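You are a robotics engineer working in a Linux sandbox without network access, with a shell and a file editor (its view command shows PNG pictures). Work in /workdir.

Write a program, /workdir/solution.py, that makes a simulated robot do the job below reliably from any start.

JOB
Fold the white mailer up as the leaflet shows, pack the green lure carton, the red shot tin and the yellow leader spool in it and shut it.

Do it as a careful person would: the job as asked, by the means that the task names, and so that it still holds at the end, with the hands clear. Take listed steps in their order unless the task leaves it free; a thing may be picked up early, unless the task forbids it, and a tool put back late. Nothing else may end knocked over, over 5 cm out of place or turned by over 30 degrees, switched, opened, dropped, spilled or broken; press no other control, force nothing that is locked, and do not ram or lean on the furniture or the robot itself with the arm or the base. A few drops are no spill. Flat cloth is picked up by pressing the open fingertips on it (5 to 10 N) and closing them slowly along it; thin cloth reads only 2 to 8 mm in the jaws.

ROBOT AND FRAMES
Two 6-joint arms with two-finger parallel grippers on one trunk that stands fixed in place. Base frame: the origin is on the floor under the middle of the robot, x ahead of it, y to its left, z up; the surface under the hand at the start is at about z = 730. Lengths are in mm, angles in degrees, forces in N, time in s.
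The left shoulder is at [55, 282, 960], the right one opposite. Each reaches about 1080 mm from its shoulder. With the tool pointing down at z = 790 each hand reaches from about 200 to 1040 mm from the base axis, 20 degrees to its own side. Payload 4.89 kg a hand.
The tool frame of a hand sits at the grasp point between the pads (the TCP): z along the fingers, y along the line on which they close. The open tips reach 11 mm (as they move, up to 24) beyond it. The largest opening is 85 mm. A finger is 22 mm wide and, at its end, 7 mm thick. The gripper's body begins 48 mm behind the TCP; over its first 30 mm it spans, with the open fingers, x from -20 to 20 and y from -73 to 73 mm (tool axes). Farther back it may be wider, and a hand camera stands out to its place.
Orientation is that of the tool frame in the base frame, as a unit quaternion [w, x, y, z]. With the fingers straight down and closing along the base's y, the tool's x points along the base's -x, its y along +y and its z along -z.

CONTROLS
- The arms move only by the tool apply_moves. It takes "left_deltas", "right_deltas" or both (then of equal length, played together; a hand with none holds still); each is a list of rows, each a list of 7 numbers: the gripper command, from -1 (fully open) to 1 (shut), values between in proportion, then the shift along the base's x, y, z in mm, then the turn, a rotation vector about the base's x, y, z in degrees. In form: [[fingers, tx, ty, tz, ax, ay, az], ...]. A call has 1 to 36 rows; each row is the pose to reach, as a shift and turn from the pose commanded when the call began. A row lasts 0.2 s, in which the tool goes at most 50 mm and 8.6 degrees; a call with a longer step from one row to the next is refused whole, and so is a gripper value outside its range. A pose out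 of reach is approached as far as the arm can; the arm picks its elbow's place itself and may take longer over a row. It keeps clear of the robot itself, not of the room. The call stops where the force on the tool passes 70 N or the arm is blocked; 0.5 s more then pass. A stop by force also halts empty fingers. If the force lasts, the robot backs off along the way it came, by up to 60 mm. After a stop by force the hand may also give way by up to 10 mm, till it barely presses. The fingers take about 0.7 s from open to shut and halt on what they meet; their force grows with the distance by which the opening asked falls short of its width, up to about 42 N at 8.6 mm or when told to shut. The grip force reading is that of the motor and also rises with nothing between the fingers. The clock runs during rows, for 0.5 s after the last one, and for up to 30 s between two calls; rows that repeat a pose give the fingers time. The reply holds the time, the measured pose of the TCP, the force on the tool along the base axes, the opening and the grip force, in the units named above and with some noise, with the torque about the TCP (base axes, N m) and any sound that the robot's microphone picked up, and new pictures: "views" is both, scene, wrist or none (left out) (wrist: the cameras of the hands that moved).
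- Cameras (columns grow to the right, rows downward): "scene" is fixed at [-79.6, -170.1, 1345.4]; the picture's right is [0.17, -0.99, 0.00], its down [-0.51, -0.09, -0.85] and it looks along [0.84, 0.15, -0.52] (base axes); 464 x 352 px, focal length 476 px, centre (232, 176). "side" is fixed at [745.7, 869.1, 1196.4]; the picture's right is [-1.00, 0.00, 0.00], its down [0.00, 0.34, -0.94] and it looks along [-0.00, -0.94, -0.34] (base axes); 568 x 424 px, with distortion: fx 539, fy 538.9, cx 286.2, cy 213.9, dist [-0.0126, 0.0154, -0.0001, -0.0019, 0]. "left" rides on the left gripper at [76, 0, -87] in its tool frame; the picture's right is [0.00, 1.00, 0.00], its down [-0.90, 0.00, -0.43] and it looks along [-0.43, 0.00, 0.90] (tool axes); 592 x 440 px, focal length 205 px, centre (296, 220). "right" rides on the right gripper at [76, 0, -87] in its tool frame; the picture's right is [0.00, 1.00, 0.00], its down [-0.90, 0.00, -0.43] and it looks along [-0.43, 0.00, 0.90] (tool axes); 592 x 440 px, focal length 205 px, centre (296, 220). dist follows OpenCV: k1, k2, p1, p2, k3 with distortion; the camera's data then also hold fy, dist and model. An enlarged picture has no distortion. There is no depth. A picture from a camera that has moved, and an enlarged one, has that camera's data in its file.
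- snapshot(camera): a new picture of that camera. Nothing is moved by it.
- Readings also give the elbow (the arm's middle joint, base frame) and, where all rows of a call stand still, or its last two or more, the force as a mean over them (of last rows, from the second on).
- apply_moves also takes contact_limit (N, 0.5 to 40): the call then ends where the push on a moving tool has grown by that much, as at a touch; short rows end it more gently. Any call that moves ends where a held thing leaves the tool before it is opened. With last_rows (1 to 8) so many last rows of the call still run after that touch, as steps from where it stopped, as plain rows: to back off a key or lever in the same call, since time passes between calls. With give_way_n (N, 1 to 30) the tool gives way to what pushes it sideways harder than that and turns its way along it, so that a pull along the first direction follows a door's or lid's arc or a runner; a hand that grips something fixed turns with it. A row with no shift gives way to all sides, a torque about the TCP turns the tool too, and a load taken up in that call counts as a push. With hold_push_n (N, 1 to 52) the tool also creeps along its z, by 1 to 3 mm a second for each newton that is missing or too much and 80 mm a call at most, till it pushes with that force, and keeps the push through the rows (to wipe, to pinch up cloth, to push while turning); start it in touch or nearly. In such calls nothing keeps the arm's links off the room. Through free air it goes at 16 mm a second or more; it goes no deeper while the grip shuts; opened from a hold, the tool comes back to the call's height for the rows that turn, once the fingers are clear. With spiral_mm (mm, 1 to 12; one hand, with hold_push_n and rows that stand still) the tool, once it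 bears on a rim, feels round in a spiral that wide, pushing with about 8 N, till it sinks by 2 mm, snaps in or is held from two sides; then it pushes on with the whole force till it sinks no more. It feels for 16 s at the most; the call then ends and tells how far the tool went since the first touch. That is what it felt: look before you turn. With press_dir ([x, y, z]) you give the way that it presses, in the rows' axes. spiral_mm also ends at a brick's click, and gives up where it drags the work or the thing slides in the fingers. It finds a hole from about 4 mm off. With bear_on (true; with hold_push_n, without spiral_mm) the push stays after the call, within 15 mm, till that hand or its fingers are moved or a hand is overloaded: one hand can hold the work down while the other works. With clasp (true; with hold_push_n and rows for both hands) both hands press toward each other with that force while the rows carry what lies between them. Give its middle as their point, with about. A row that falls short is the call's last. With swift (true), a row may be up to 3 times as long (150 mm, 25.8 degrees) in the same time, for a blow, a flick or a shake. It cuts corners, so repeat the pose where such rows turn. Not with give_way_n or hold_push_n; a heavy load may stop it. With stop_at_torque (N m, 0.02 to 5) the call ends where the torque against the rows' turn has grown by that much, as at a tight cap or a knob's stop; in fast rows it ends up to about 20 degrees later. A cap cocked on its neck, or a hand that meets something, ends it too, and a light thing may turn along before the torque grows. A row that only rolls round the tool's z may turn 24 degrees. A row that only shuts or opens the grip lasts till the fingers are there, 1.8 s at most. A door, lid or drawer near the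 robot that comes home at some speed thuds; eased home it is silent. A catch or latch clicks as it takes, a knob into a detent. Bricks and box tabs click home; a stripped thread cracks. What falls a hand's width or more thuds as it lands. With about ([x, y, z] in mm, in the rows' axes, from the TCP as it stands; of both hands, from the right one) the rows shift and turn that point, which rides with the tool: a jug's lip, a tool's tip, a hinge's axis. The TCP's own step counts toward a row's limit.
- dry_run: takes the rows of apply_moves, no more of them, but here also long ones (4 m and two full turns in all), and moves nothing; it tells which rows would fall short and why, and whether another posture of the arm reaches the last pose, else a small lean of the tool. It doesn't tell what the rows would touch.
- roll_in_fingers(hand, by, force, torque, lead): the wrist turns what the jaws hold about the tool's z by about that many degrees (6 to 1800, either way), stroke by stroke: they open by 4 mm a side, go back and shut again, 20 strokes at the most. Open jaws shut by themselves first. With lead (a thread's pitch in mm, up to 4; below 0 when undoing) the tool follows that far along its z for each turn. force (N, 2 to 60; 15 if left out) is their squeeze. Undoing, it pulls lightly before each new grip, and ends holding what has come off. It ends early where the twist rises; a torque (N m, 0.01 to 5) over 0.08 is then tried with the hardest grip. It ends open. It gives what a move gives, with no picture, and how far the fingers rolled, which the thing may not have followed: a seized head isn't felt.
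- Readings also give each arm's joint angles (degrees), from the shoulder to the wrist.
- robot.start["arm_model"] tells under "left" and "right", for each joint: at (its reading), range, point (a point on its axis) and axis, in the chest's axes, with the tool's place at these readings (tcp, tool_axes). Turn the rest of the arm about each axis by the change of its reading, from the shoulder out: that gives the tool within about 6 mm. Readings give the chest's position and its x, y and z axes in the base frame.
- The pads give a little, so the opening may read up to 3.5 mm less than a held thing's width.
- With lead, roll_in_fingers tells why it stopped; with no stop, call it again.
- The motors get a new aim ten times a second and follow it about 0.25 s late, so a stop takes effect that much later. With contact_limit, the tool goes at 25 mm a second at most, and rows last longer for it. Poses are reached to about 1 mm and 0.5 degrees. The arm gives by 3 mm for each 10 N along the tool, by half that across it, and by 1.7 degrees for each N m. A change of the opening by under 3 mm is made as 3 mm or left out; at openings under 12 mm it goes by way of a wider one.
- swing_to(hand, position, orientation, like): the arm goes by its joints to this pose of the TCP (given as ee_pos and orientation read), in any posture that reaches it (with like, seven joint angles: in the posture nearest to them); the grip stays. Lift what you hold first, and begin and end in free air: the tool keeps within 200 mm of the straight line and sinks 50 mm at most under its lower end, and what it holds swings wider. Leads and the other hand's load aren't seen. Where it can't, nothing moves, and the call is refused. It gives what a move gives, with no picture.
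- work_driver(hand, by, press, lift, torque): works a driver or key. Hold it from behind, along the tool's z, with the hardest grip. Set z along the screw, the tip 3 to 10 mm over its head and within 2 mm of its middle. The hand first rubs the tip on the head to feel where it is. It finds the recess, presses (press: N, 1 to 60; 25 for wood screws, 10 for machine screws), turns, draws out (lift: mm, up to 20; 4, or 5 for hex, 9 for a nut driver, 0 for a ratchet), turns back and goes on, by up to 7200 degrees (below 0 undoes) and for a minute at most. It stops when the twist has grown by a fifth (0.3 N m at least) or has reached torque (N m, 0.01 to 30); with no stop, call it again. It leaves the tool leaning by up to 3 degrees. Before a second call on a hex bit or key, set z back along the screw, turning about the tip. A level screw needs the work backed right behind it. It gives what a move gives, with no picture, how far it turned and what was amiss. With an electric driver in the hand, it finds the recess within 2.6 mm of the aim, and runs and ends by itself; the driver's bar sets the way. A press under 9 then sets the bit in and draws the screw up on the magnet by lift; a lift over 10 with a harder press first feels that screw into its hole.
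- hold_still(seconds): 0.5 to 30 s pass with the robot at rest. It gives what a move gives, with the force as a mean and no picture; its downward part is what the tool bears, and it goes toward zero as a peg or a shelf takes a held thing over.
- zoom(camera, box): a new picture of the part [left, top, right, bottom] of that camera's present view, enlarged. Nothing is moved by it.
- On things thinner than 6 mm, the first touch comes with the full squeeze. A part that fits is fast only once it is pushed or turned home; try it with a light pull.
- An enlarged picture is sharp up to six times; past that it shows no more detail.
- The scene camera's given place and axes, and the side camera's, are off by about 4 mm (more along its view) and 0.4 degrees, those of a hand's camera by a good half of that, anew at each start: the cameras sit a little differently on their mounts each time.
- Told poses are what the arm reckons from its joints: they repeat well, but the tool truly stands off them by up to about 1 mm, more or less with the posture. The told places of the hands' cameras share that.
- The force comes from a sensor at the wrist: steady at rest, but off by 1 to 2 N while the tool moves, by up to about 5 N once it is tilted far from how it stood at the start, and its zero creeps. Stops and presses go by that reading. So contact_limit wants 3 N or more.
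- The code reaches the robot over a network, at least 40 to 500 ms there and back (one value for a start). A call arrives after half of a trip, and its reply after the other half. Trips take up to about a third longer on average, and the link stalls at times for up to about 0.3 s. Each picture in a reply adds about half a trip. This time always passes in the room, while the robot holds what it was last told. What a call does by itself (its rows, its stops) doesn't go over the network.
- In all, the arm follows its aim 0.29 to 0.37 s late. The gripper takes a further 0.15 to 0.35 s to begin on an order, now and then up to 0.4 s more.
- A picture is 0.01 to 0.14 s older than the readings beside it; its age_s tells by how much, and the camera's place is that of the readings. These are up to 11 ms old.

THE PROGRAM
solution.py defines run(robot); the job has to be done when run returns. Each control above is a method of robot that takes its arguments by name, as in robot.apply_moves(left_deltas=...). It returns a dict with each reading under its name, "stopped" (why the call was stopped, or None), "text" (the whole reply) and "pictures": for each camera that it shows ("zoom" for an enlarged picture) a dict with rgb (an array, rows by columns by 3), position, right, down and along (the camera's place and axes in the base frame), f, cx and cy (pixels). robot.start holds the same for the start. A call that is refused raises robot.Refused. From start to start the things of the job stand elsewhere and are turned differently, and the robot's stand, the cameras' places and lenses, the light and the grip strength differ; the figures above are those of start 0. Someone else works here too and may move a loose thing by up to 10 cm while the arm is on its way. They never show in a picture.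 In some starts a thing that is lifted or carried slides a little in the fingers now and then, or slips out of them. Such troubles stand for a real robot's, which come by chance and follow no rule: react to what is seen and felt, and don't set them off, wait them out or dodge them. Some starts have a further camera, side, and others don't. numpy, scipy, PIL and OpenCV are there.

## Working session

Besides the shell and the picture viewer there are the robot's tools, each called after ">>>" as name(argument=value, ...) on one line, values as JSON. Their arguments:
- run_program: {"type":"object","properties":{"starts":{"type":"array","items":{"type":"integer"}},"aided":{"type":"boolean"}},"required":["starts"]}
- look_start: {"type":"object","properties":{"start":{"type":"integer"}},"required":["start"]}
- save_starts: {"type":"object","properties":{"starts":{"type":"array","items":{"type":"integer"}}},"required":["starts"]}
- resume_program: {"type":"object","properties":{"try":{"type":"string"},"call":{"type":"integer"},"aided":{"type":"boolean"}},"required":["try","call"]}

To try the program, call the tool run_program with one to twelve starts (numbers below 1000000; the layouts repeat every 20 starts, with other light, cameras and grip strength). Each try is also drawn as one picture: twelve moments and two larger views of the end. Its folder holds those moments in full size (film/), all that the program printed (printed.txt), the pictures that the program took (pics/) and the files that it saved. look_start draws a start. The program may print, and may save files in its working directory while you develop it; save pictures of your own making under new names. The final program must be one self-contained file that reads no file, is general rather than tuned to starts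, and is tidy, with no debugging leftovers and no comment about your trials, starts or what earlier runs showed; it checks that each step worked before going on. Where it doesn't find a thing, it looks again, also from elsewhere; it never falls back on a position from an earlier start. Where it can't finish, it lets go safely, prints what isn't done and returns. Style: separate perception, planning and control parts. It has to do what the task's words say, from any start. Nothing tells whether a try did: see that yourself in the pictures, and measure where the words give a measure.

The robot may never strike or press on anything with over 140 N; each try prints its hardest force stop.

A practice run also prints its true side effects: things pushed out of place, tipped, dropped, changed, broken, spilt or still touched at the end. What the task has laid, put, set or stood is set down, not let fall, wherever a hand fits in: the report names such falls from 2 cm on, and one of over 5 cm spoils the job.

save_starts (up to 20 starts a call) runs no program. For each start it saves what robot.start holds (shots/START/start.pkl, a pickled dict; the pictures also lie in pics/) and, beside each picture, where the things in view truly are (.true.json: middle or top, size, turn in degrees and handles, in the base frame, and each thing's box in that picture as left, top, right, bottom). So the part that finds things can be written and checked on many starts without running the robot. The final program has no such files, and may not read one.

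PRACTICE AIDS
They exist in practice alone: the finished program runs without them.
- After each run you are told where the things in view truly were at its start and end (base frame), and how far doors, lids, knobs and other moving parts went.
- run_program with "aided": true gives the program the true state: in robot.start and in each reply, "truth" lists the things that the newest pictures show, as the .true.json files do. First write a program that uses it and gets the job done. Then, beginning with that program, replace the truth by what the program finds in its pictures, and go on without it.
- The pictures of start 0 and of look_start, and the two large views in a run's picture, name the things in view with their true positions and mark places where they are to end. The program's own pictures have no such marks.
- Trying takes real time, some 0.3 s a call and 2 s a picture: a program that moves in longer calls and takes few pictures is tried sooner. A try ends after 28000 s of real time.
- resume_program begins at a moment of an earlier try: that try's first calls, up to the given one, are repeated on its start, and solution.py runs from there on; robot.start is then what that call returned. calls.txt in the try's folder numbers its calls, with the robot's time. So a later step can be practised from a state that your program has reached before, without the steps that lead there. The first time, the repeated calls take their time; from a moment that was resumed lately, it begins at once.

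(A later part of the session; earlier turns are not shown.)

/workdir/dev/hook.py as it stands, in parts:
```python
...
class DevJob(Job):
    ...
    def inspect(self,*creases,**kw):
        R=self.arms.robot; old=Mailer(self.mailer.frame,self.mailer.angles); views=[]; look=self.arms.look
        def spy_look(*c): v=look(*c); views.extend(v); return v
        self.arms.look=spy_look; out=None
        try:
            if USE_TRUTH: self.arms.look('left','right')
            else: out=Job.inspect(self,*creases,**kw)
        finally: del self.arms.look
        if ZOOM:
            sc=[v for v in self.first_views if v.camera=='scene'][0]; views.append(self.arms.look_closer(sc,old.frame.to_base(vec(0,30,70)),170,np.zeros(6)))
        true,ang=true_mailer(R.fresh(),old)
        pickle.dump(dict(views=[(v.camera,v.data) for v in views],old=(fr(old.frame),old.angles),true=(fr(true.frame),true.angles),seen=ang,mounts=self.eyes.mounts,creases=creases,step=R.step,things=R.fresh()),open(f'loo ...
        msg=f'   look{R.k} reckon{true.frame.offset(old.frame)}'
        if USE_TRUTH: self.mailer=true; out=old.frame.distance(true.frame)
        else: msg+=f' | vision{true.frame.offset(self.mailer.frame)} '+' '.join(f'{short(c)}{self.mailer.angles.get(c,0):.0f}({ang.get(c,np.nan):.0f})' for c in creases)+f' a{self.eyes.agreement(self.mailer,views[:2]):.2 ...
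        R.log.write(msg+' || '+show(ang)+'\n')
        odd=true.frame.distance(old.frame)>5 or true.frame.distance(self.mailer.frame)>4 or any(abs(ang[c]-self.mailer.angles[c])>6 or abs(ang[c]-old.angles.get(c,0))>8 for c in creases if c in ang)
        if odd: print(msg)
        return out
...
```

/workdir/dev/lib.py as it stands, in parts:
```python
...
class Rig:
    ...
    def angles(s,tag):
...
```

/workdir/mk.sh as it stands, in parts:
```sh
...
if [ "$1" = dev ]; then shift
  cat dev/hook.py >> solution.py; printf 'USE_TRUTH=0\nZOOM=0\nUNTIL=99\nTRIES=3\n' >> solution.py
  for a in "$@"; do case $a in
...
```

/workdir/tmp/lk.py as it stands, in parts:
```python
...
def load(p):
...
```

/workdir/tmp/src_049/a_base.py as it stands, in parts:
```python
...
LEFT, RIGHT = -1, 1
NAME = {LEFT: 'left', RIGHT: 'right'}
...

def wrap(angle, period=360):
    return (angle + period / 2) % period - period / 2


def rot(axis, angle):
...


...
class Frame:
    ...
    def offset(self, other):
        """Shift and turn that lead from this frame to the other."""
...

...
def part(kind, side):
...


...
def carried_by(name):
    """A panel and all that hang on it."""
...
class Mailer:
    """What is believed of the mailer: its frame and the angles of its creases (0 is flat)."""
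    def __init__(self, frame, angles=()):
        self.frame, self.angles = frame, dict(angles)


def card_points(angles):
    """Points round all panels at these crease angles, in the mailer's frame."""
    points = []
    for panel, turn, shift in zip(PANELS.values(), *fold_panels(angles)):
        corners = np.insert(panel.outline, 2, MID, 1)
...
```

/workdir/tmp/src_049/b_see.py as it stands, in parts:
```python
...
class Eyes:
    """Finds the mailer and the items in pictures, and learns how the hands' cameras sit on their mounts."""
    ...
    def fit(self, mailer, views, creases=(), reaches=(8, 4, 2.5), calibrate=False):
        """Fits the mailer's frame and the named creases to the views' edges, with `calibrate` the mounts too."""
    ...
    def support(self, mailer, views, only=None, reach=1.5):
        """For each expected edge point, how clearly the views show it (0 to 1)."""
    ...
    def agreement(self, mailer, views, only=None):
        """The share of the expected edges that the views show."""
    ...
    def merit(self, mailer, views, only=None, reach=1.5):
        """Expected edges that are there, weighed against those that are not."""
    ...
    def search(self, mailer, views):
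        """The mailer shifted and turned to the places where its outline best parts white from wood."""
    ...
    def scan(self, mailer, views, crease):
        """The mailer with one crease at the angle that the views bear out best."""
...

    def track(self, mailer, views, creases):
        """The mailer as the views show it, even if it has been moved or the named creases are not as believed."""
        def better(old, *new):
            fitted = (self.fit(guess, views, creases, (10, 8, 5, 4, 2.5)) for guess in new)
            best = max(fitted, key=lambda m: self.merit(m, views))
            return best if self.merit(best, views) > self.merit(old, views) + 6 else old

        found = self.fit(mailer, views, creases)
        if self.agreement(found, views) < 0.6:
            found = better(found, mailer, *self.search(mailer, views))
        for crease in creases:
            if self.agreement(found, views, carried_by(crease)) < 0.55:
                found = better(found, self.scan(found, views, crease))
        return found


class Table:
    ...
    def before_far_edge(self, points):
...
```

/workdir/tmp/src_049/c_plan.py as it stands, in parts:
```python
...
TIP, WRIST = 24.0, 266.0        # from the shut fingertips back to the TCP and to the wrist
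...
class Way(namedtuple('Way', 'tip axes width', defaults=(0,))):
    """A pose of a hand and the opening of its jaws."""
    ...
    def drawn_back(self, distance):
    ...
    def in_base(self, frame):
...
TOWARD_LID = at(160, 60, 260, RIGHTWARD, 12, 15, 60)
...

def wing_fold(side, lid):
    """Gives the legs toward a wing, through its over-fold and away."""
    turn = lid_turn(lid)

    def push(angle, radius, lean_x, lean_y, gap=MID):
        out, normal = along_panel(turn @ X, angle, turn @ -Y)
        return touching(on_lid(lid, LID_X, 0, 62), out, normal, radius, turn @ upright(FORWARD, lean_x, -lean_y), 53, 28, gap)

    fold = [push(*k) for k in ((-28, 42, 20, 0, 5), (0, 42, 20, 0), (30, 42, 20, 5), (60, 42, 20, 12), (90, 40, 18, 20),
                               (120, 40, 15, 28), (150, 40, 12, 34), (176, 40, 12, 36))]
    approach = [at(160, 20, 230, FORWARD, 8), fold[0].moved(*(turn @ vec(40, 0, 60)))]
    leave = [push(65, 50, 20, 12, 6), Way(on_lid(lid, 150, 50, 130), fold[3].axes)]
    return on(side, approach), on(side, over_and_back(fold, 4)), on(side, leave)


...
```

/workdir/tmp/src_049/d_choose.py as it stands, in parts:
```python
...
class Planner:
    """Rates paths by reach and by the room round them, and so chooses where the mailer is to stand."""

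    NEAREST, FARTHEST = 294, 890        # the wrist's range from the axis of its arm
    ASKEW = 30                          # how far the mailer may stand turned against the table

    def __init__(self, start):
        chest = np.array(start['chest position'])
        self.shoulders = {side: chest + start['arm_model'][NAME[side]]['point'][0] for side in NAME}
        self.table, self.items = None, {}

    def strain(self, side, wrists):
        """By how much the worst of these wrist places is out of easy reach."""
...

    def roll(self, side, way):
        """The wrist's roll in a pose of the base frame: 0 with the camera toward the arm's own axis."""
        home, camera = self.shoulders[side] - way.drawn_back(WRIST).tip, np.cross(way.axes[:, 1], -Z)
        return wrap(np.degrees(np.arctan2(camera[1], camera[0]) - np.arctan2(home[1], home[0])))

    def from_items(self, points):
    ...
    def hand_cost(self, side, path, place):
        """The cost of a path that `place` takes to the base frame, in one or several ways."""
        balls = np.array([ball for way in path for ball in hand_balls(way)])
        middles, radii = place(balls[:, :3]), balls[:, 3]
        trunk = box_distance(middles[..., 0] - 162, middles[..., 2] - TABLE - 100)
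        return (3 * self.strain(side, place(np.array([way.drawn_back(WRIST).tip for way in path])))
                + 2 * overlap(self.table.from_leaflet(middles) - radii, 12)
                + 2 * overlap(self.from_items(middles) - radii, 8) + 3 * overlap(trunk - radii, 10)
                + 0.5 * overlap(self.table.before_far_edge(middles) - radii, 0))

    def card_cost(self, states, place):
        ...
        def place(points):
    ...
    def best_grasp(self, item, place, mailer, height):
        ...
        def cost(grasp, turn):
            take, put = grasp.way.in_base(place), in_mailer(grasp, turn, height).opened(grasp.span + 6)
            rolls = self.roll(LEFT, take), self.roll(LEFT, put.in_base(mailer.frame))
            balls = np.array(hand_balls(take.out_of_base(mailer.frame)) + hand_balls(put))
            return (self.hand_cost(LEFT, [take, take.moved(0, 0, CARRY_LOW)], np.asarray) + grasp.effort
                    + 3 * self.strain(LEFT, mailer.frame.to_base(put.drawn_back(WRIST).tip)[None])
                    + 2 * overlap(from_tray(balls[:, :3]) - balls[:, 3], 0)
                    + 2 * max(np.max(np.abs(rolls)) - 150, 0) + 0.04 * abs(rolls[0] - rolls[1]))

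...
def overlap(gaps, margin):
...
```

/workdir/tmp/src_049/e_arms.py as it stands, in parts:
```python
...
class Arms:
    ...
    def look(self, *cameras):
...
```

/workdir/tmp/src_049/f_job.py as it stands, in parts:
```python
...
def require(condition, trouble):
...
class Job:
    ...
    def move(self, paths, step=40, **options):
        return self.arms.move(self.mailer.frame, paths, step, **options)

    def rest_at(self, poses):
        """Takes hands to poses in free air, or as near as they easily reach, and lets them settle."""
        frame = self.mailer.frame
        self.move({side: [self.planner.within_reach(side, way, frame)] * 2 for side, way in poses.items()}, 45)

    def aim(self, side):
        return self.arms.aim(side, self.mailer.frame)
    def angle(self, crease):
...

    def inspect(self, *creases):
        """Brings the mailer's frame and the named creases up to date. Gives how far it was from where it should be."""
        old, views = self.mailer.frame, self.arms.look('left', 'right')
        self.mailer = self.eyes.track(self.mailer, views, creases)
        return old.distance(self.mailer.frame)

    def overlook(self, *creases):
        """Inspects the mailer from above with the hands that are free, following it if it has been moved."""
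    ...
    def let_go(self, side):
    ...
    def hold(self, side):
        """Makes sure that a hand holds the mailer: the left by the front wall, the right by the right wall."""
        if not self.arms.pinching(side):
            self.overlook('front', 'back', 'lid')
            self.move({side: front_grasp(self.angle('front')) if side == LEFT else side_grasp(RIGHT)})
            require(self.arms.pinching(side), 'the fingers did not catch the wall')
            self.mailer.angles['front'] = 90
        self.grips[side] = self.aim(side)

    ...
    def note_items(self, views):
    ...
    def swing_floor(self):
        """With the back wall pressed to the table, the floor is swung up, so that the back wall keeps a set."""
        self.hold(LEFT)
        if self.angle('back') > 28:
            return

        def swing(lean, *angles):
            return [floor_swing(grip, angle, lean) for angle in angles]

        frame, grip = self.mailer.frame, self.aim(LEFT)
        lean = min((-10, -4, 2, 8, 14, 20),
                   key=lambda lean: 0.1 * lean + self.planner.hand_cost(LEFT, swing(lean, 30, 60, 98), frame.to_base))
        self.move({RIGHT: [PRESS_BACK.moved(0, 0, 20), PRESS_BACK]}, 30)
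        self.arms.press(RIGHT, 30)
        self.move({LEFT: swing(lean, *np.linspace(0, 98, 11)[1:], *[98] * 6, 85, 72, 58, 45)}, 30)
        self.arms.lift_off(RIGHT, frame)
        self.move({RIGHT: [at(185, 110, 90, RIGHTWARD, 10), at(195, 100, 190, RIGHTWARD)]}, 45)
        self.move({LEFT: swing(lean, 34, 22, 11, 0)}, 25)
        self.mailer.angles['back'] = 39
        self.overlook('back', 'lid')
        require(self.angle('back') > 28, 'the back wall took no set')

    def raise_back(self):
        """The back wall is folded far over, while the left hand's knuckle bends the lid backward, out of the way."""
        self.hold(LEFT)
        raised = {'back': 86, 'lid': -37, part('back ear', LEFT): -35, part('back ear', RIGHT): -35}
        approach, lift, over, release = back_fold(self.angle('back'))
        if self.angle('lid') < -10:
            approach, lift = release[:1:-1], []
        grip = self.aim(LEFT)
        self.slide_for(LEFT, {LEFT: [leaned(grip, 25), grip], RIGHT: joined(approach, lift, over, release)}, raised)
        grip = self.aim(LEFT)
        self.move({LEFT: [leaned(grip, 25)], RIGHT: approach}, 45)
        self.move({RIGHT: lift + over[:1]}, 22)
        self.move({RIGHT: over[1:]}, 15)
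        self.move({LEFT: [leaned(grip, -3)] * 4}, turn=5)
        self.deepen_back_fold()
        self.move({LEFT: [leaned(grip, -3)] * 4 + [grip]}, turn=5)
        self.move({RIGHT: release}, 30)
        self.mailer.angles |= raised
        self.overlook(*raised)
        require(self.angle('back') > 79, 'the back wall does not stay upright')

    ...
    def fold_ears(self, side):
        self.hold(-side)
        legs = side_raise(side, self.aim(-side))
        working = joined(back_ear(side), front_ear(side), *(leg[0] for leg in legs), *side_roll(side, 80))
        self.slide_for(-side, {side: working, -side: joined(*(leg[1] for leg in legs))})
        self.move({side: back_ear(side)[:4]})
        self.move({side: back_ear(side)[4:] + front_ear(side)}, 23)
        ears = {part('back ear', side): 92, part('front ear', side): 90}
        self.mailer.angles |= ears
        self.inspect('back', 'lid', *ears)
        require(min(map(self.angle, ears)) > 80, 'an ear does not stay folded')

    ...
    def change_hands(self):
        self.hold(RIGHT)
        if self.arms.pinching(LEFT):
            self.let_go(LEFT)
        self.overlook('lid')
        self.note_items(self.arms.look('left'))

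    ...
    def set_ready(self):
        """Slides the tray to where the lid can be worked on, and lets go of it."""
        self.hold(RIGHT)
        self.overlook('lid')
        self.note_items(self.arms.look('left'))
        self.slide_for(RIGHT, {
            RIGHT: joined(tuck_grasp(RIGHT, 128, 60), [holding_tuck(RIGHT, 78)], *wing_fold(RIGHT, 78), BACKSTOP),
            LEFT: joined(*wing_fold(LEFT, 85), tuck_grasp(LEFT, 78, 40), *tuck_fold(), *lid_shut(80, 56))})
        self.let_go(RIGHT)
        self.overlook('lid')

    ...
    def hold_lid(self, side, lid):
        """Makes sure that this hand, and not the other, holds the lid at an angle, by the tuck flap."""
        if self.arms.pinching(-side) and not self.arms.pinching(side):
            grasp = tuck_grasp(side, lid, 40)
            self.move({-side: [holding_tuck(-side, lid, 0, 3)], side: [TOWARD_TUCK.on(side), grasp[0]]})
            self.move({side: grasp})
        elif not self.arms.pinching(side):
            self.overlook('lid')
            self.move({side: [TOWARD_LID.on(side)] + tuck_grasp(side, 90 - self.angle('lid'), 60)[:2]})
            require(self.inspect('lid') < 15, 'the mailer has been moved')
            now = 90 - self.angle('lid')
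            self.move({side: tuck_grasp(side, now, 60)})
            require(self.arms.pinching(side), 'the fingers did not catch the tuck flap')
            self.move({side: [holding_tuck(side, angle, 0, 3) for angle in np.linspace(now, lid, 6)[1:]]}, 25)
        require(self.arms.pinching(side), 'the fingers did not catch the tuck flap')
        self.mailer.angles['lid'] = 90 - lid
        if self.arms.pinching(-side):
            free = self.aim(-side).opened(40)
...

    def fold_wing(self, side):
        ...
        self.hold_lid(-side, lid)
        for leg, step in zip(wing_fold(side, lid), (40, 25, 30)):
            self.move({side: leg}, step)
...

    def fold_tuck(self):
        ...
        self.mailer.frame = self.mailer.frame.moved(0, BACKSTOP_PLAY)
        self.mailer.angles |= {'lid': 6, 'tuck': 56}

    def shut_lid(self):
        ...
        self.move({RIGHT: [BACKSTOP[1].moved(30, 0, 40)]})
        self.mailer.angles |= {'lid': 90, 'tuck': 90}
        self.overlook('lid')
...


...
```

```bash
cd /workdir; cp -r src tmp/src_049
sed -n '/--- 10/,$p' runs/049_start18/moves.txt | cut -c1-200; for s in 0 3 15; do echo == $s; grep -E "look|slide|^   !" runs/049_start$s/moves.txt | sed 's/||.*//' | cut -c1-150; done; cat runs/049_start{0,3,15}/tray.txt | tr '\n' ';'
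```

```text
--- 10 packing the green lure carton
119 t259.6 l*[-221.2 -432.1  110.3] e[0.2 0.9 0.3] F[ 0.1 -0.2 -0.2] w85.2 | r [179.6  41.9 170. ] e[ 0.3 -0.1  0. ] F[ 0.4 -0.2  0. ] w85.2
   !121 left hand out of reach, approached as far as the arm can: row 9 (row 9: joint 6 at its end (1 is at the shoulder); short by 2.0 mm and 4.0 degrees)
121 t263.1 l*[-221.2 -435.1   92.6] e[0. 0. 0.] F[ 0.3 -0.8 -0.4] w62.4 | r [179.9  42.  170.1] e[0.7 0.  0.1] F[ 0.4 -0.5 -0.3] w85.2
128 t273.5 l*[-219.5 -431.3  110.2] e[ 0.5 -1.1  0.2] F[-0.1 -0.6 -0.1] w84.5 | r [179.9  41.9 215.1] e[-0.1  0.  -0.1] F[-0.  -0.8 -0.8] w85.2
   !130 left hand out of reach, approached as far as the arm can: row 9 (row 9: joint 6 at its end (1 is at the shoulder); short by 2.0 mm and 6.0 degrees)
130 t276.9 l*[-218.6 -435.7   92.9] e[0. 0. 0.] F[ 0.  -0.6  0.2] w62.4 | r [180.   42.  215.1] e[-0.   0.1 -0.1] F[ 0.5 -0.6 -0.6] w85.2
== 0
   look26 reckon[ 1.1 -0.5  0.1] | vision[-0.4  0.5  0.1] ba39(39) li0(nan) a0.85 
   look39 reckon[-0.3  0.7 -0.1] | vision[-0.1  0.4  0. ] ba84(84) li-37(-38) LBE-39(-37) RBE-38(nan) a0.81 
   look42 reckon[-0.1  0.5  0.1] | vision[-0.   0.5  0.2]  a0.81 
   slide [-8.  0.  0.]
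   look48 reckon[-0.1  0.4  0.2] | vision[-1.2  0.5  0.1] ba82(81) li-39(nan) RBE92(92) RFE89(90) a0.83 
   !54 click, click
   look58 reckon[-1.   0.8  0.3] | vision[-1.8 -0.1  0.2] fr91(90) ba87(88) li-37(nan) a0.70 
   look63 reckon[ 0.5  0.4 -0.1] | vision[-1.3  0.5  0.2] li-35(-38) a0.75 
   look67 reckon[-1.5  0.   0.5] | vision[-1.1  0.8  0.3]  a0.73 
   slide [ 0. -7.  4.]
   look73 reckon[-1.   1.1  0. ] | vision[-1.1  0.8  0.2] ba89(88) li-38(nan) LBE94(93) LFE90(89) a0.87 
   !79 click, click
   look83 reckon[-1.1  0.8  0.2] | vision[-1.   0.4  0.1] li-37(-38) a0.79 
   look87 reckon[-0.6 -0.   0.1] | vision[-1.1  0.5 -0.1]  a0.77 
   slide [50.  1. -0.]
   look91 reckon[-1.3  0.7 -0.2] | vision[-0.7  0.9 -0.1] li-37(nan) a0.80 
   look102 reckon[-0.5  0.7  0. ] | vision[-0.2  0.   0.3]  a0.74 
   !104 stopped in row 5 (left hand): the force on the tool changed by as much as was asked; the commanded pose now lies on the row's line, as far alo
   look119 reckon[-0.2  0.1  0.3] | vision[-0.1  0.2  0.3]  a0.76 
   !121 stopped in row 6 (left hand): the force on the tool changed by as much as was asked; the commanded pose now lies on the row's line, as far alo
   look136 reckon[-0.1  0.1  0.4] | vision[-0.2  0.2  0.4]  a0.80 
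   !138 stopped in row 6 (left hand): the force on the tool changed by as much as was asked; the commanded pose now lies on the row's line, as far alo
   look145 reckon[-0.4  0.4  0.3] | vision[-0.9  0.8 -0.2] li-37(nan) a0.77 
   look148 reckon[-0.6  0.7 -0.2] | vision[-1.3  0.5 -0.2] li-36(-38) a0.73 
   look156 reckon[0. 0. 0.] | vision[-0.7 -2.4 -0.2] LW96(94) a0.82 
   look165 reckon[ 0.  -2.1 -0.5] | vision[ 1.2  0.2 -0.2] RW97(94) a0.73 
   look171 reckon[-0.   0.7  0. ] | vision[-0.3 -0.8  0.2] li8(6) a0.88 
   look179 reckon[ 0.4 -0.7  0.2] | vision[-1.1 -2.4 -1. ] li94(nan) a0.84 
== 3
   look26 reckon[-0.3  0.  -0. ] | vision[-0.2 -0.6 -0.4] ba39(39) li-0(nan) a0.84 
   look38 reckon[-0.2 -0.9 -0.6] | vision[-0.2 -0.4 -0.7] ba85(84) li-37(-38) LBE-37(-35) RBE-36(nan) a0.86 
   look41 reckon[-0.6 -0.3 -0.2] | vision[-0.1  0.2 -0.3]  a0.86 
   slide [-36.  15.   4.]
   look47 reckon[-0.1 -0.  -0.5] | vision[-0.4 -0.1 -0.5] ba84(80) li41(nan) RBE91(91) RFE91(91) a0.83 
   !53 click, click
   look57 reckon[-0.6  0.3 -0.2] | vision[-1.8 -0.5 -0.5] fr90(90) ba103(88) li42(nan) a0.62 
   look62 reckon[ 0.  -1.3 -0.1] | vision[-0.9 -1.  -0.3] li40(-37) a0.67 
   look69 reckon[-1.  -1.3 -0.3] | vision[-0.8 -0.6 -0.3] ba91(88) li-39(nan) LBE92(91) LFE92(91) a0.85 
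   !75 click, click
   look79 reckon[-0.4 -1.1  0.1] | vision[-0.4 -0.1 -0.2] li-38(-37) a0.80 
   look83 reckon[-0.4  0.5 -0.8] | vision[-0.7 -0.  -0.3]  a0.79 
   slide [ -0. -37.  -3.]
   look87 reckon[-1.2  0.4 -0.5] | vision[-0.7 -0.6 -0.4] li-35(nan) a0.82 
   look98 reckon[-0.7 -0.6 -0.5] | vision[-0.9 -0.3 -0.6]  a0.73 
   !100 stopped in row 6 (left hand): the force on the tool changed by as much as was asked; the commanded pose now lies on the row's line, as far alo
   look115 reckon[-1.  -0.  -0.6] | vision[-0.1 -0.3 -0.3]  a0.81 
   !117 stopped in row 6 (left hand): the force on the tool changed by as much as was asked; the commanded pose now lies on the row's line, as far alo
   look132 reckon[-0.1 -0.3 -0.3] | vision[-0.6 -0.6 -0.3]  a0.77 
   !134 stopped in row 6 (left hand): the force on the tool changed by as much as was asked; the commanded pose now lies on the row's line, as far alo
   look141 reckon[-0.7 -0.3 -0.3] | vision[-0.8 -0.6 -0.4] li-35(nan) a0.83 
   look144 reckon[-0.6 -1.  -0.6] | vision[-1.4 -1.9 -1. ] li-36(-37) a0.75 
   look152 reckon[0. 0. 0.] | vision[-3.  -2.5 -1. ] LW96(94) a0.80 
   look161 reckon[ 1.6 -3.3 -0.2] | vision[-0.7 -3.1 -0.6] RW94(94) a0.73 
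   look167 reckon[0.6 0.3 0.6] | vision[-0.4 -5.8 -0. ] li6(6) a0.59 
   look175 reckon[-0.4 -5.6 -0.2] | vision[-0.7 -0.5 -0.1] li90(nan) a0.90 
== 15
   look26 reckon[0.9 0.1 0. ] | vision[-0.2  0.8 -0.3] ba40(39) li-0(nan) a0.90 
   look29 reckon[-0.2  0.9 -0.8] | vision[-0.2  0.4 -0.6]  a0.91 
   slide [ -0. -65.  -4.]
   look41 reckon[-0.2  0.5 -0.8] | vision[-0.4  1.  -1. ] ba86(85) li-36(-38) LBE-33(-34) RBE-36(nan) a0.90 
   look47 reckon[-0.1  1.3 -0.7] | vision[-0.8 -0.1 -0.4] ba81(80) li-38(nan) RBE92(92) RFE89(90) a0.89 
   !53 click, click
   look57 reckon[-1.4 -0.  -0.4] | vision[-1.7  1.4 -0.8] fr90(90) ba89(88) li-39(nan) a0.78 
   look62 reckon[-0.1  0.9  0.1] | vision[-1.  -0.8 -0.1] li-39(-37) a0.88 
   look69 reckon[-1.  -0.8 -0.1] | vision[-0.9  0.1 -0.3] ba93(88) li-41(nan) LBE93(91) LFE94(92) a0.84 
   !73 stopped in row 26 (left hand): the held thing left the tool; the commanded pose is now the measured one
   !76 click, click
   look80 reckon[-0.8 -1.2 -0.1] | vision[-0.5 -0.3 -0.4] li-37(-37) a0.85 
   look85 reckon[-0.4 -0.1 -0.6] | vision[ 0.6  0.1 -0.1] li-35(nan) a0.85 
   look96 reckon[ 0.5  0.  -0.1] | vision[ 1.   0.8 -0.2]  a0.78 
   !98 stopped in row 6 (left hand): the force on the tool changed by as much as was asked; the commanded pose now lies on the row's line, as far alon
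   look113 reckon[ 0.9  0.7 -0.3] | vision[ 0.4  1.3 -0.7]  a0.80 
   !115 stopped in row 6 (left hand): the force on the tool changed by as much as was asked; the commanded pose now lies on the row's line, as far alo
   look130 reckon[ 0.4  1.3 -0.7] | vision[ 1.1  0.1 -0.4]  a0.79 
   !132 stopped in row 6 (left hand): the force on the tool changed by as much as was asked; the commanded pose now lies on the row's line, as far alo
   look139 reckon[ 1.1  0.1 -0.5] | vision[-0.   0.  -0.5] li-35(nan) a0.84 
   look142 reckon[ 0.   0.1 -0.4] | vision[-1.1 -1.3 -0.9] li-36(-37) a0.80 
   look150 reckon[0. 0. 0.] | vision[-2.2 -2.5 -1. ] LW97(94) a0.83 
   look159 reckon[ 0.9 -3.  -0.8] | vision[ 0.8 -0.  -0.9] RW97(94) a0.64 
   look165 reckon[0.8 0.9 0.2] | vision[-0.7 -2.9 -0.8] li7(6) a0.72 
   look173 reckon[ 0.1 -2.5 -0.6] | vision[ 0.  -0.3  0. ] li93(nan) a0.91 
green lure carton right 0.000;green lure carton left 0.035 right 0.038;red shot tin right 0.000;red shot tin left 0.153 right 0.170;yellow leader spool right 0.002;yellow leader spool left 0.152 right 0.201;green lure carton right 0.000;green lure carton left 0.039 right 0.033;red shot tin right 0.000;red shot tin left 0.150 right 0.160;yellow leader spool right 0.001;yellow leader spool left 0.162 right 0.166;green lure carton right 0.000;green lure carton left 0.044 right 0.040;red shot tin right 0.000;red shot tin left 0.157 right 0.164;yellow leader spool right 0.005;yellow leader spool left 0.150 right 0.173;
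```

```bash
cd /workdir; python3 tmp/lk.py runs/049_start3/look047.pkl runs/049_start3/look152.pkl runs/049_start3/look167.pkl
```

```text
(no output)
```

View /workdir/tmp/o.jpg

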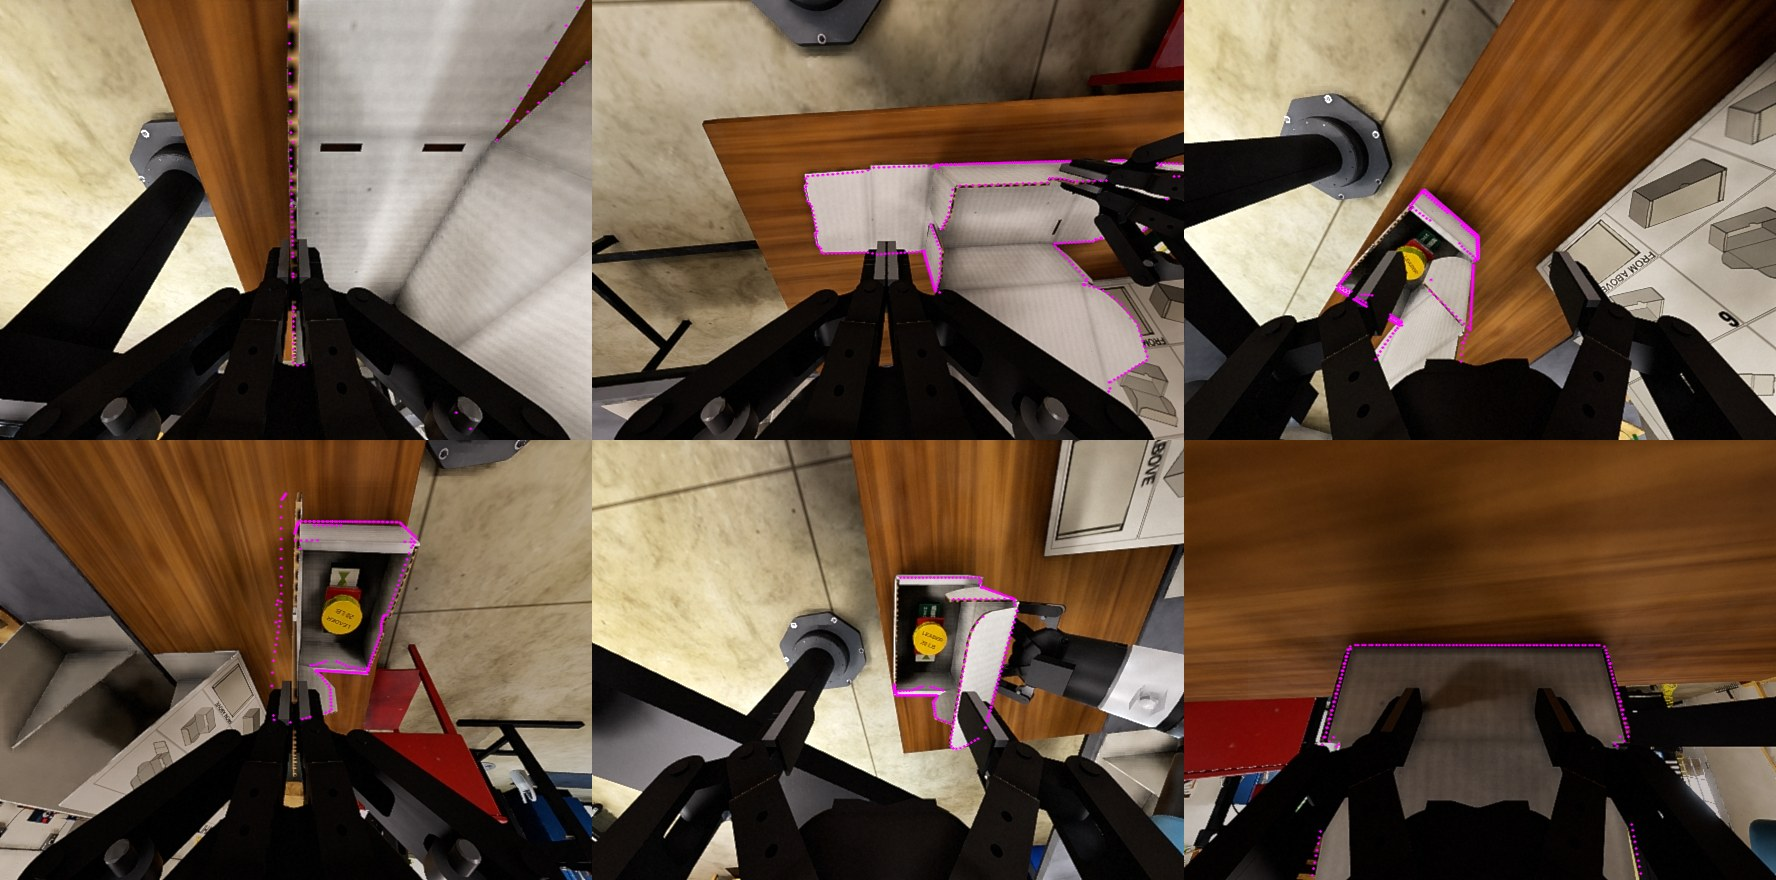

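```bash
cd /workdir; cat > tmp/v5.py <<'E'
exec(open('tmp/lk.py').read().split("if __name__")[0])
E=Eyes()
def short(n): return ''.join(w[0] for w in n.split()).upper() if ' ' in n else n[:2]
for run,ks in (('049_start0',(156,165,171,179)),('049_start3',(152,161,167,175)),('049_start15',(150,159,165,173))):
  for k in ks:
    d=load(f'runs/{run}/look{k:03d}.pkl'); E.mounts=d['mounts']; O=d['O']; T=d['T']; V=d['V'][:2]
    o=f"{run[4:]} {k} {d['step'][-10:]} seen "+' '.join(f'{short(c)}{d["seen"][c]:.0f}' for c in ('back','lid','tuck') if c in d['seen'])+f" old ba{O.angles['back']:.0f} li{O.angles['lid']:.0f} {T.frame.offset(O.frame)}"
    for ang,cr in (({'back':91},('lid',)),({'back':91},('lid','tuck')),({'back':91},('back','lid','tuck'))):
        cr=tuple(dict.fromkeys(cr+d['creases']))
        m=E.fit(Mailer(O.frame,O.angles|ang),V,cr)
        o+=f' | {T.frame.offset(m.frame)} '+' '.join(f'{short(c)}{m.angles[c]:.0f}' for c in cr)+f' a{E.agreement(m,V):.2f}'
    print(o)
d=load('runs/049_start3/look047.pkl'); E.mounts=d['mounts']; V=d['V'][:2]; m=E.fit(d['O'],V,d['creases'])
for a in (-37,0,41,60):
    g=Mailer(m.frame,m.angles|{'lid':a}); print(a,E.agreement(g,V,carried_by('lid')),len(E.support(g,V,carried_by('lid'))),E.merit(g,V))
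E
python3 tmp/v5.py
```

```text
start0 156  left wing seen li2 tu3 old ba88 li5 [0. 0. 0.] | [-0.6 -1.6 -0.6] li1 LW95 a0.82 | [-0.6 -1.6 -0.6] li1 tu-1 LW95 a0.82 | [-0.6 -1.6 -0.6] ba91 li1 tu-0 LW95 a0.82
start0 165 right wing seen li11 tu0 old ba88 li12 [ 0.  -2.1 -0.5] | [ 1.   0.3 -0.4] li11 RW96 a0.81 | [ 1.   0.4 -0.4] li11 tu-1 RW96 a0.80 | [ 1.1  0.2 -0.3] ba90 li12 tu8 RW97 a0.81
start0 171 ng the lid seen ba90 li6 old ba88 li6 [-0.   0.7  0. ] | [ 0.7 -1.   0.2] li4 a0.81 | [ 0.4 -0.7 -0. ] li4 tu54 a0.84 | [-0.3 -0.6  0. ] ba88 li8 tu53 a0.90
start0 179 ng the lid seen  old ba88 li90 [ 0.4 -0.7  0.2] | [-0.1  0.2  0.4] li91 a0.84 | [-0.1  0.2  0.4] li91 tu90 a0.84 | [0.1 0.8 0.3] ba92 li91 tu90 a0.83
start3 152  left wing seen li2 tu2 old ba88 li5 [0. 0. 0.] | [-2.8 -1.8 -0.8] li2 LW95 a0.79 | [-2.8 -1.8 -0.8] li2 tu-1 LW95 a0.79 | [-2.8 -1.8 -0.8] ba91 li2 tu-1 LW95 a0.79
start3 161 right wing seen li12 tu0 old ba88 li12 [ 1.6 -3.3 -0.2] | [-0.9  0.5 -0.7] li11 RW94 a0.81 | [-0.9  0.5 -0.8] li11 tu-2 RW93 a0.81 | [-0.9  0.5 -0.7] ba91 li12 tu-2 RW94 a0.81
start3 167 ng the lid seen ba90 li6 old ba88 li6 [0.6 0.3 0.6] | [-0.3 -3.5 -0. ] li3 a0.60 | [-0.4 -3.2 -0.2] li3 tu55 a0.61 | [-0.5 -4.8 -0.2] ba89 li5 tu55 a0.60
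start3 175 ng the lid seen  old ba88 li90 [-0.4 -5.6 -0.2] | [-0.5 -1.1  0.1] li93 a0.89 | [-0.5 -1.1  0.1] li93 tu90 a0.89 | [-0.3 -0.3 -0.1] ba92 li92 tu90 a0.91
start15 150  left wing seen li2 tu2 old ba88 li5 [0. 0. 0.] | [-2.1 -2.5 -1. ] li2 LW96 a0.83 | [-2.1 -2.5 -1. ] li2 tu-2 LW96 a0.84 | [-2.1 -2.4 -1. ] ba92 li1 tu-1 LW95 a0.84
start15 159 right wing seen li12 tu0 old ba88 li12 [ 0.9 -3.  -0.8] | [ 0.6  0.1 -1. ] li11 RW95 a0.79 | [ 0.6  0.1 -1. ] li11 tu7 RW95 a0.77 | [ 0.6  0.  -1. ] ba91 li12 tu7 RW95 a0.77
start15 165 ng the lid seen ba90 li6 old ba88 li6 [0.8 0.9 0.2] | [-0.8 -1.4 -0.6] li3 a0.72 | [-0.8 -1.2 -0.7] li3 tu54 a0.71 | [-0.8 -2.2 -0.7] ba89 li6 tu54 a0.72
start15 173 ng the lid seen  old ba88 li90 [ 0.1 -2.5 -0.6] | [ 0.3 -0.1  0.1] li93 a0.92 | [ 0.3 -0.1  0.1] li93 tu90 a0.92 | [ 0.5  0.6 -0.1] ba92 li93 tu90 a0.92
-37 0.3820467030629516 37 129.08433444872497
0 0.2971723196831973 16 128.89874040018765
41 0.5967415769180087 35 137.37864624909122
60 0.010470516979694366 3 122.88924993500112
```

```bash
cd /workdir; cat > tmp/t8.py <<'E'
exec(open('tmp/ld.py').read())
import base64,zlib
st=pickle.load(open('shots/0/start.pkl','rb')); P=Planner(st)
for s in NAME:
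    m=st['arm_model'][NAME[s]]; print(NAME[s],m['at'],m['range'],np.round(m['point'],0).tolist(),np.round(m['axis'],2).tolist())
for run in ('049_start18','049_start0'):
  S=pickle.load(open(f'runs/{run}/states.pkl','rb'))
  for i,d in list(S.items())[::2]:
    d=pickle.loads(zlib.decompress(base64.b64decode(d['state']))); r=d['reply']; P.shoulders=d['shoulders']; o=f'{i} '
    for s in NAME:
        w=Way(*d['aims'][s]); arm=w.drawn_back(WRIST).tip-P.shoulders[s]
        j=r[f'{NAME[s]}_joint angles'] if f'{NAME[s]}_joint angles' in r else [v for k,v in r.items() if 'joint' in k and NAME[s] in k][0]
        o+=f" | {NAME[s]} r{np.linalg.norm(arm[:2]):.0f} lean{np.degrees(np.arccos(-w.axes[2,2])):.0f} roll{P.roll(s,w):.0f} j6 {j[-1]:.0f} sum{wrap(P.roll(s,w)+j[-1]):.0f} dif{wrap(P.roll(s,w)-j[-1]):.0f} asin{np.degrees(np.arcsin(134/np.linalg.norm(arm[:2]))):.0f}"
    print(o)
E
python3 tmp/t8.py
```

```text
left [2.04, 9.62, 0.0, 104.08, 113.71, 90.0, 2.03] [[-170.0, 170.0], [-95.0, 112.0], [0.0, 0.0], [2.0, 164.0], [-66.0, 273.0], [-170.0, 170.0], [-175.0, 175.0]] [[60.0, 420.0, 0.0], [55.0, 282.0, 0.0], [55.0, 282.0, 0.0], [131.0, 410.0, 419.0], [489.0, 398.0, 262.0], [485.0, 271.0, 262.0], [585.0, 267.0, 162.0]] [[0.0, 0.0, -1.0], [0.04, 1.0, 0.0], [0.0, 0.0, 0.0], [0.04, 1.0, 0.0], [-0.04, -1.0, 0.0], [1.0, -0.04, 0.0], [-0.0, 0.0, 1.0]]
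right [-5.98, 7.49, 0.0, 105.4, 112.86, 90.02, -5.95] [[-170.0, 170.0], [-95.0, 112.0], [0.0, 0.0], [2.0, 164.0], [-66.0, 273.0], [-170.0, 170.0], [-175.0, 175.0]] [[60.0, -420.0, 0.0], [74.0, -283.0, 0.0], [74.0, -283.0, 0.0], [116.0, -419.0, 421.0], [475.0, -456.0, 269.0], [488.0, -330.0, 269.0], [588.0, -341.0, 169.0]] [[0.0, 0.0, 1.0], [0.1, 0.99, 0.0], [0.0, 0.0, 0.0], [0.1, 0.99, 0.0], [-0.1, -0.99, 0.0], [-0.99, 0.1, 0.0], [-0.0, -0.0, -1.0]]
1  | left r316 lean0 roll-5 j6 -30 sum-35 dif25 asin25 | right r623 lean0 roll-75 j6 62 sum-13 dif-137 asin12
3  | left r325 lean15 roll-80 j6 -105 sum174 dif25 asin24 | right r540 lean0 roll26 j6 -40 sum-14 dif66 asin14
5  | left r354 lean15 roll-71 j6 -94 sum-165 dif22 asin22 | right r510 lean7 roll-61 j6 47 sum-15 dif-108 asin15
7  | left r350 lean0 roll-35 j6 -58 sum-93 dif22 asin23 | right r611 lean0 roll-61 j6 49 sum-12 dif-110 asin13
9  | left r493 lean0 roll-7 j6 -23 sum-30 dif16 asin16 | right r540 lean0 roll-94 j6 80 sum-14 dif-174 asin14
1  | left r774 lean0 roll-22 j6 -32 sum-53 dif10 asin10 | right r478 lean0 roll-84 j6 68 sum-16 dif-152 asin16
3  | left r729 lean15 roll-110 j6 -122 sum128 dif11 asin11 | right r412 lean0 roll9 j6 -28 sum-19 dif36 asin19
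5  | left r732 lean15 roll-111 j6 -122 sum127 dif11 asin11 | right r425 lean7 roll-94 j6 75 sum-18 dif-169 asin18
7  | left r759 lean0 roll-69 j6 -79 sum-149 dif10 asin10 | right r509 lean0 roll-88 j6 72 sum-16 dif-160 asin15
9  | left r770 lean0 roll-15 j6 -25 sum-40 dif10 asin10 | right r509 lean0 roll-84 j6 68 sum-15 dif-152 asin15
11  | left r744 lean8 roll89 j6 78 sum167 dif10 asin10 | right r380 lean0 roll15 j6 -35 sum-21 dif50 asin21
13  | left r769 lean16 roll-69 j6 -78 sum-147 dif10 asin10 | right r380 lean0 roll15 j6 -35 sum-21 dif50 asin21
15  | left r746 lean23 roll-106 j6 -118 sum136 dif12 asin10 | right r386 lean0 roll-39 j6 18 sum-21 dif-57 asin20
```

```bash
cd /workdir; cat > tmp/ed.py <<'E'
def sub(p,*pairs):
    s=open(p).read()
    for a,b in pairs:
        assert s.count(a)==1,(p,a,s.count(a))
        s=s.replace(a,b)
    open(p,'w').write(s)
E
python3 - <<'E'
exec(open('tmp/ed.py').read())
sub('src/a_base.py',("""def wrap(angle""","""def bearing(v):
    return np.degrees(np.arctan2(v[..., 1], v[..., 0]))


def wrap(angle"""),
("""        self.frame, self.angles = frame, dict(angles)
""","""        self.frame, self.angles = frame, dict(angles)

    def loose(self):
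        \"\"\"The creases that have been bent and are free to spring.\"\"\"
        locked = part('outer', RIGHT) in self.angles
        return [name for name in ('back', 'lid', 'tuck') if name in self.angles and not (locked and name == 'back')]
"""))
sub('src/b_see.py',("""    def track(self, mailer, views, creases):
        \"\"\"The mailer as the views show it, even if it has been moved or the named creases are not as believed.\"\"\"
        def better(old, *new):
            fitted = (self.fit(guess, views, creases, (10, 8, 5, 4, 2.5)) for guess in new)
            best = max(fitted, key=lambda m: self.merit(m, views))
            return best if self.merit(best, views) > self.merit(old, views) + 6 else old

        found = self.fit(mailer, views, creases)
        if self.agreement(found, views) < 0.6:
            found = better(found, mailer, *self.search(mailer, views))
        for crease in creases:
            if self.agreement(found, views, carried_by(crease)) < 0.55:
                found = better(found, self.scan(found, views, crease))
        return found
""","""    def track(self, mailer, views, doubtful):
        \"\"\"The mailer as the views show it, even if it has been moved or doubtful creases are not as believed.\"\"\"
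        def better(old, guesses, only=None):
            fitted = (self.fit(guess, views, creases, (10, 8, 5, 4, 2.5)) for guess in guesses)
            best = max(fitted, key=lambda m: self.merit(m, views))
            clear = self.merit(best, views) > self.merit(old, views) + 6 and self.agreement(best, views, only) > 0.62
            return best if clear else old

        creases = sorted({*doubtful, *mailer.loose()})
        found = self.fit(mailer, views, creases)
        if self.agreement(found, views) < 0.6:
            found = better(found, [mailer, *self.search(mailer, views)])
        for crease in doubtful:
            if self.agreement(found, views, carried_by(crease)) < 0.55:
                found = better(found, [self.scan(found, views, crease)], carried_by(crease))
        return found
"""))
sub('src/d_choose.py',("""    def roll(self, side, way):
        \"\"\"The wrist's roll in a pose of the base frame: 0 with the camera toward the arm's own axis.\"\"\"
        home, camera = self.shoulders[side] - way.drawn_back(WRIST).tip, np.cross(way.axes[:, 1], -Z)
        return wrap(np.degrees(np.arctan2(camera[1], camera[0]) - np.arctan2(home[1], home[0])))
""","""    def rolls(self, side, path, place):
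        \"\"\"The wrist's roll along a path, and the heading that the camera has in the middle of the roll's range.\"\"\"
        wrists = np.array([way.drawn_back(WRIST).tip for way in path])
        cameras = place(wrists + np.cross([way.axes[:, 1] for way in path], -Z)) - place(wrists)
        home = (self.shoulders[side] - place(wrists))[..., :2]
        aside = np.degrees(np.arcsin(np.minimum(self.ARM_OFFSET / np.linalg.norm(home, axis=-1), 1)))
        middle = bearing(home) - side * aside
        return wrap(bearing(cameras) - middle), middle

    def unwound(self, side, start, path, frame):
        \"\"\"The path with a pose put in wherever the short way round would wind the wrist past its end.\"\"\"
        rolls, middles = self.rolls(side, [start, *path], frame.to_base)
        ways = []
        for last, way, turn in zip([start, *path], path, np.diff(rolls) + wrap(np.diff(middles))):
            if abs(turn) > 150:
                ways.append(Way((last.tip + way.tip) / 2, rot(Z, turn / 2) @ last.axes, way.width))
            ways.append(way)
        return ways
"""),
("""    ASKEW = 30 ""","""    ARM_OFFSET = 134                    # how far the wrist lies beside the plane of its arm
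    ASKEW = 30 """),
("""                + 0.5 * overlap(self.table.before_far_edge(middles) - radii, 0))""",
"""                + 0.5 * overlap(self.table.before_far_edge(middles) - radii, 0)
                + 2 * overlap(175 - abs(self.rolls(side, path, place)[0]), 18))"""),
("""            rolls = self.roll(LEFT, take), self.roll(LEFT, put.in_base(mailer.frame))
            balls""","""            rolls, _ = self.rolls(LEFT, [take, put.in_base(mailer.frame)], np.asarray)
            balls"""),
("""                    + 2 * max(np.max(np.abs(rolls)) - 150, 0) + 0.04 * abs(rolls[0] - rolls[1]))""",
"""                    + 2 * overlap(175 - abs(rolls), 20) + 0.04 * abs(rolls[0] - rolls[1]))"""))
sub('src/c_plan.py',("def wing_fold(side, lid):\n    \"\"\"Gives the legs toward a wing, through its over-fold and away.\"\"\"","def wing_fold(side, lid, start=0):\n    \"\"\"Gives the legs toward a wing that stands at `start` degrees, through its over-fold and away.\"\"\""),
("""    fold = [push(*k) for k in ((-28, 42, 20, 0, 5), (0, 42, 20, 0), (30, 42, 20, 5), (60, 42, 20, 12), (90, 40, 18, 20),
                               (120, 40, 15, 28), (150, 40, 12, 34), (176, 40, 12, 36))]""",
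"""    fold = [push(*k) for k in ((min(start - 12, -24), 42, 20, 0, 5), (0, 42, 20, 0), (30, 42, 20, 5), (60, 42, 20, 12),
                               (90, 40, 18, 20), (120, 40, 15, 28), (150, 40, 12, 34), (176, 40, 12, 36))]"""))
sub('src/f_job.py',("""        return self.arms.move(self.mailer.frame, paths, step, **options)
""","""        frame = self.mailer.frame
        paths = {side: self.planner.unwound(side, self.aim(side), path, frame) for side, path in paths.items()}
        return self.arms.move(frame, paths, step, **options)
"""),
("""    def inspect(self, *creases):
        \"\"\"Brings the mailer's frame and the named creases up to date. Gives how far it was from where it should be.\"\"\"""",
"""    def inspect(self, *creases):
        \"\"\"Looks at the mailer, above all at the named creases. Gives how far it was from where it should be.\"\"\""""),
("self.overlook('front', 'back', 'lid')","self.overlook(*['front'] * (side == LEFT))"),
("self.overlook('back', 'lid')","self.overlook('back')"),
("self.overlook(*raised)","self.overlook('back', 'lid')"),
("self.inspect('back', 'lid', *ears)","self.inspect(*ears)"),
("""            self.let_go(LEFT)
        self.overlook('lid')""","""            self.let_go(LEFT)
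        self.overlook()"""),
("""        self.hold(RIGHT)
        self.overlook('lid')
        self.note_items(self.arms.look('left'))
        self.slide_for""","""        self.hold(RIGHT)
        self.overlook()
        self.note_items(self.arms.look('left'))
        self.slide_for"""),
("""        self.let_go(RIGHT)
        self.overlook('lid')""","""        self.let_go(RIGHT)
        self.overlook()"""),
("""            self.overlook('lid')
            self.move({side: [TOWARD_LID""","""            self.overlook('lid', part('wing', LEFT), part('wing', RIGHT))
            self.move({side: [TOWARD_LID"""),
("require(self.inspect('lid') < 15, 'the mailer has been moved')","require(self.inspect() < 15, 'the mailer has been moved')"),
("        self.mailer.angles['lid'] = 90 - lid\n","        self.mailer.angles |= {'back': 91, 'lid': 88 - lid}\n"),
("zip(wing_fold(side, lid), (40, 25, 30))","zip(wing_fold(side, lid, self.angle(wing)), (40, 25, 30))"),
("self.mailer.angles |= {'lid': 6, 'tuck': 56}","self.mailer.angles |= {'back': 90, 'lid': 6, 'tuck': 56}"),
("""        self.inspect('lid')
        approach, steer, press""","""        backed = self.mailer.frame
        require(self.inspect('lid') < 12, 'the mailer has been moved')
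        self.mailer.frame = backed
        approach, steer, press"""),
("self.mailer.angles |= {'lid': 90, 'tuck': 90}","self.mailer.angles |= {'back': 91, 'lid': 91, 'tuck': 90}"))
sub('dev/hook.py',("+' '.join(f'{short(c)}{self.mailer.angles.get(c,0):.0f}({ang.get(c,np.nan):.0f})' for c in creases)","+' '.join(f'{short(c)}{self.mailer.angles.get(c,0):.0f}({ang.get(c,np.nan):.0f})' for c in sorted({*creases,*old.loose()}))"),
("for c in creases if c in ang)","for c in {*creases,*old.loose()} if c in ang)"))
E
cat tmp/v3.py | head -40
```

```text
__name__='x'; exec(open('tmp/lk.py').read())
E=Eyes()
for p in sorted(glob.glob('runs/044_start*/look*.pkl'),key=lambda p:p[-7:]):
  if int(p[-7:-4])>80:
    d=load(p); E.mounts=d['mounts']; pts=d['T'].frame.to_base(Grid((-84, -54), (84, 54), 3).at(30) - TABLE * Z)
    print(p[9:-4],[[round(float(E.from_above(v,pts)[i.colour].mean()),3) for i in ITEMS] for v in d['V'][:2]])
```

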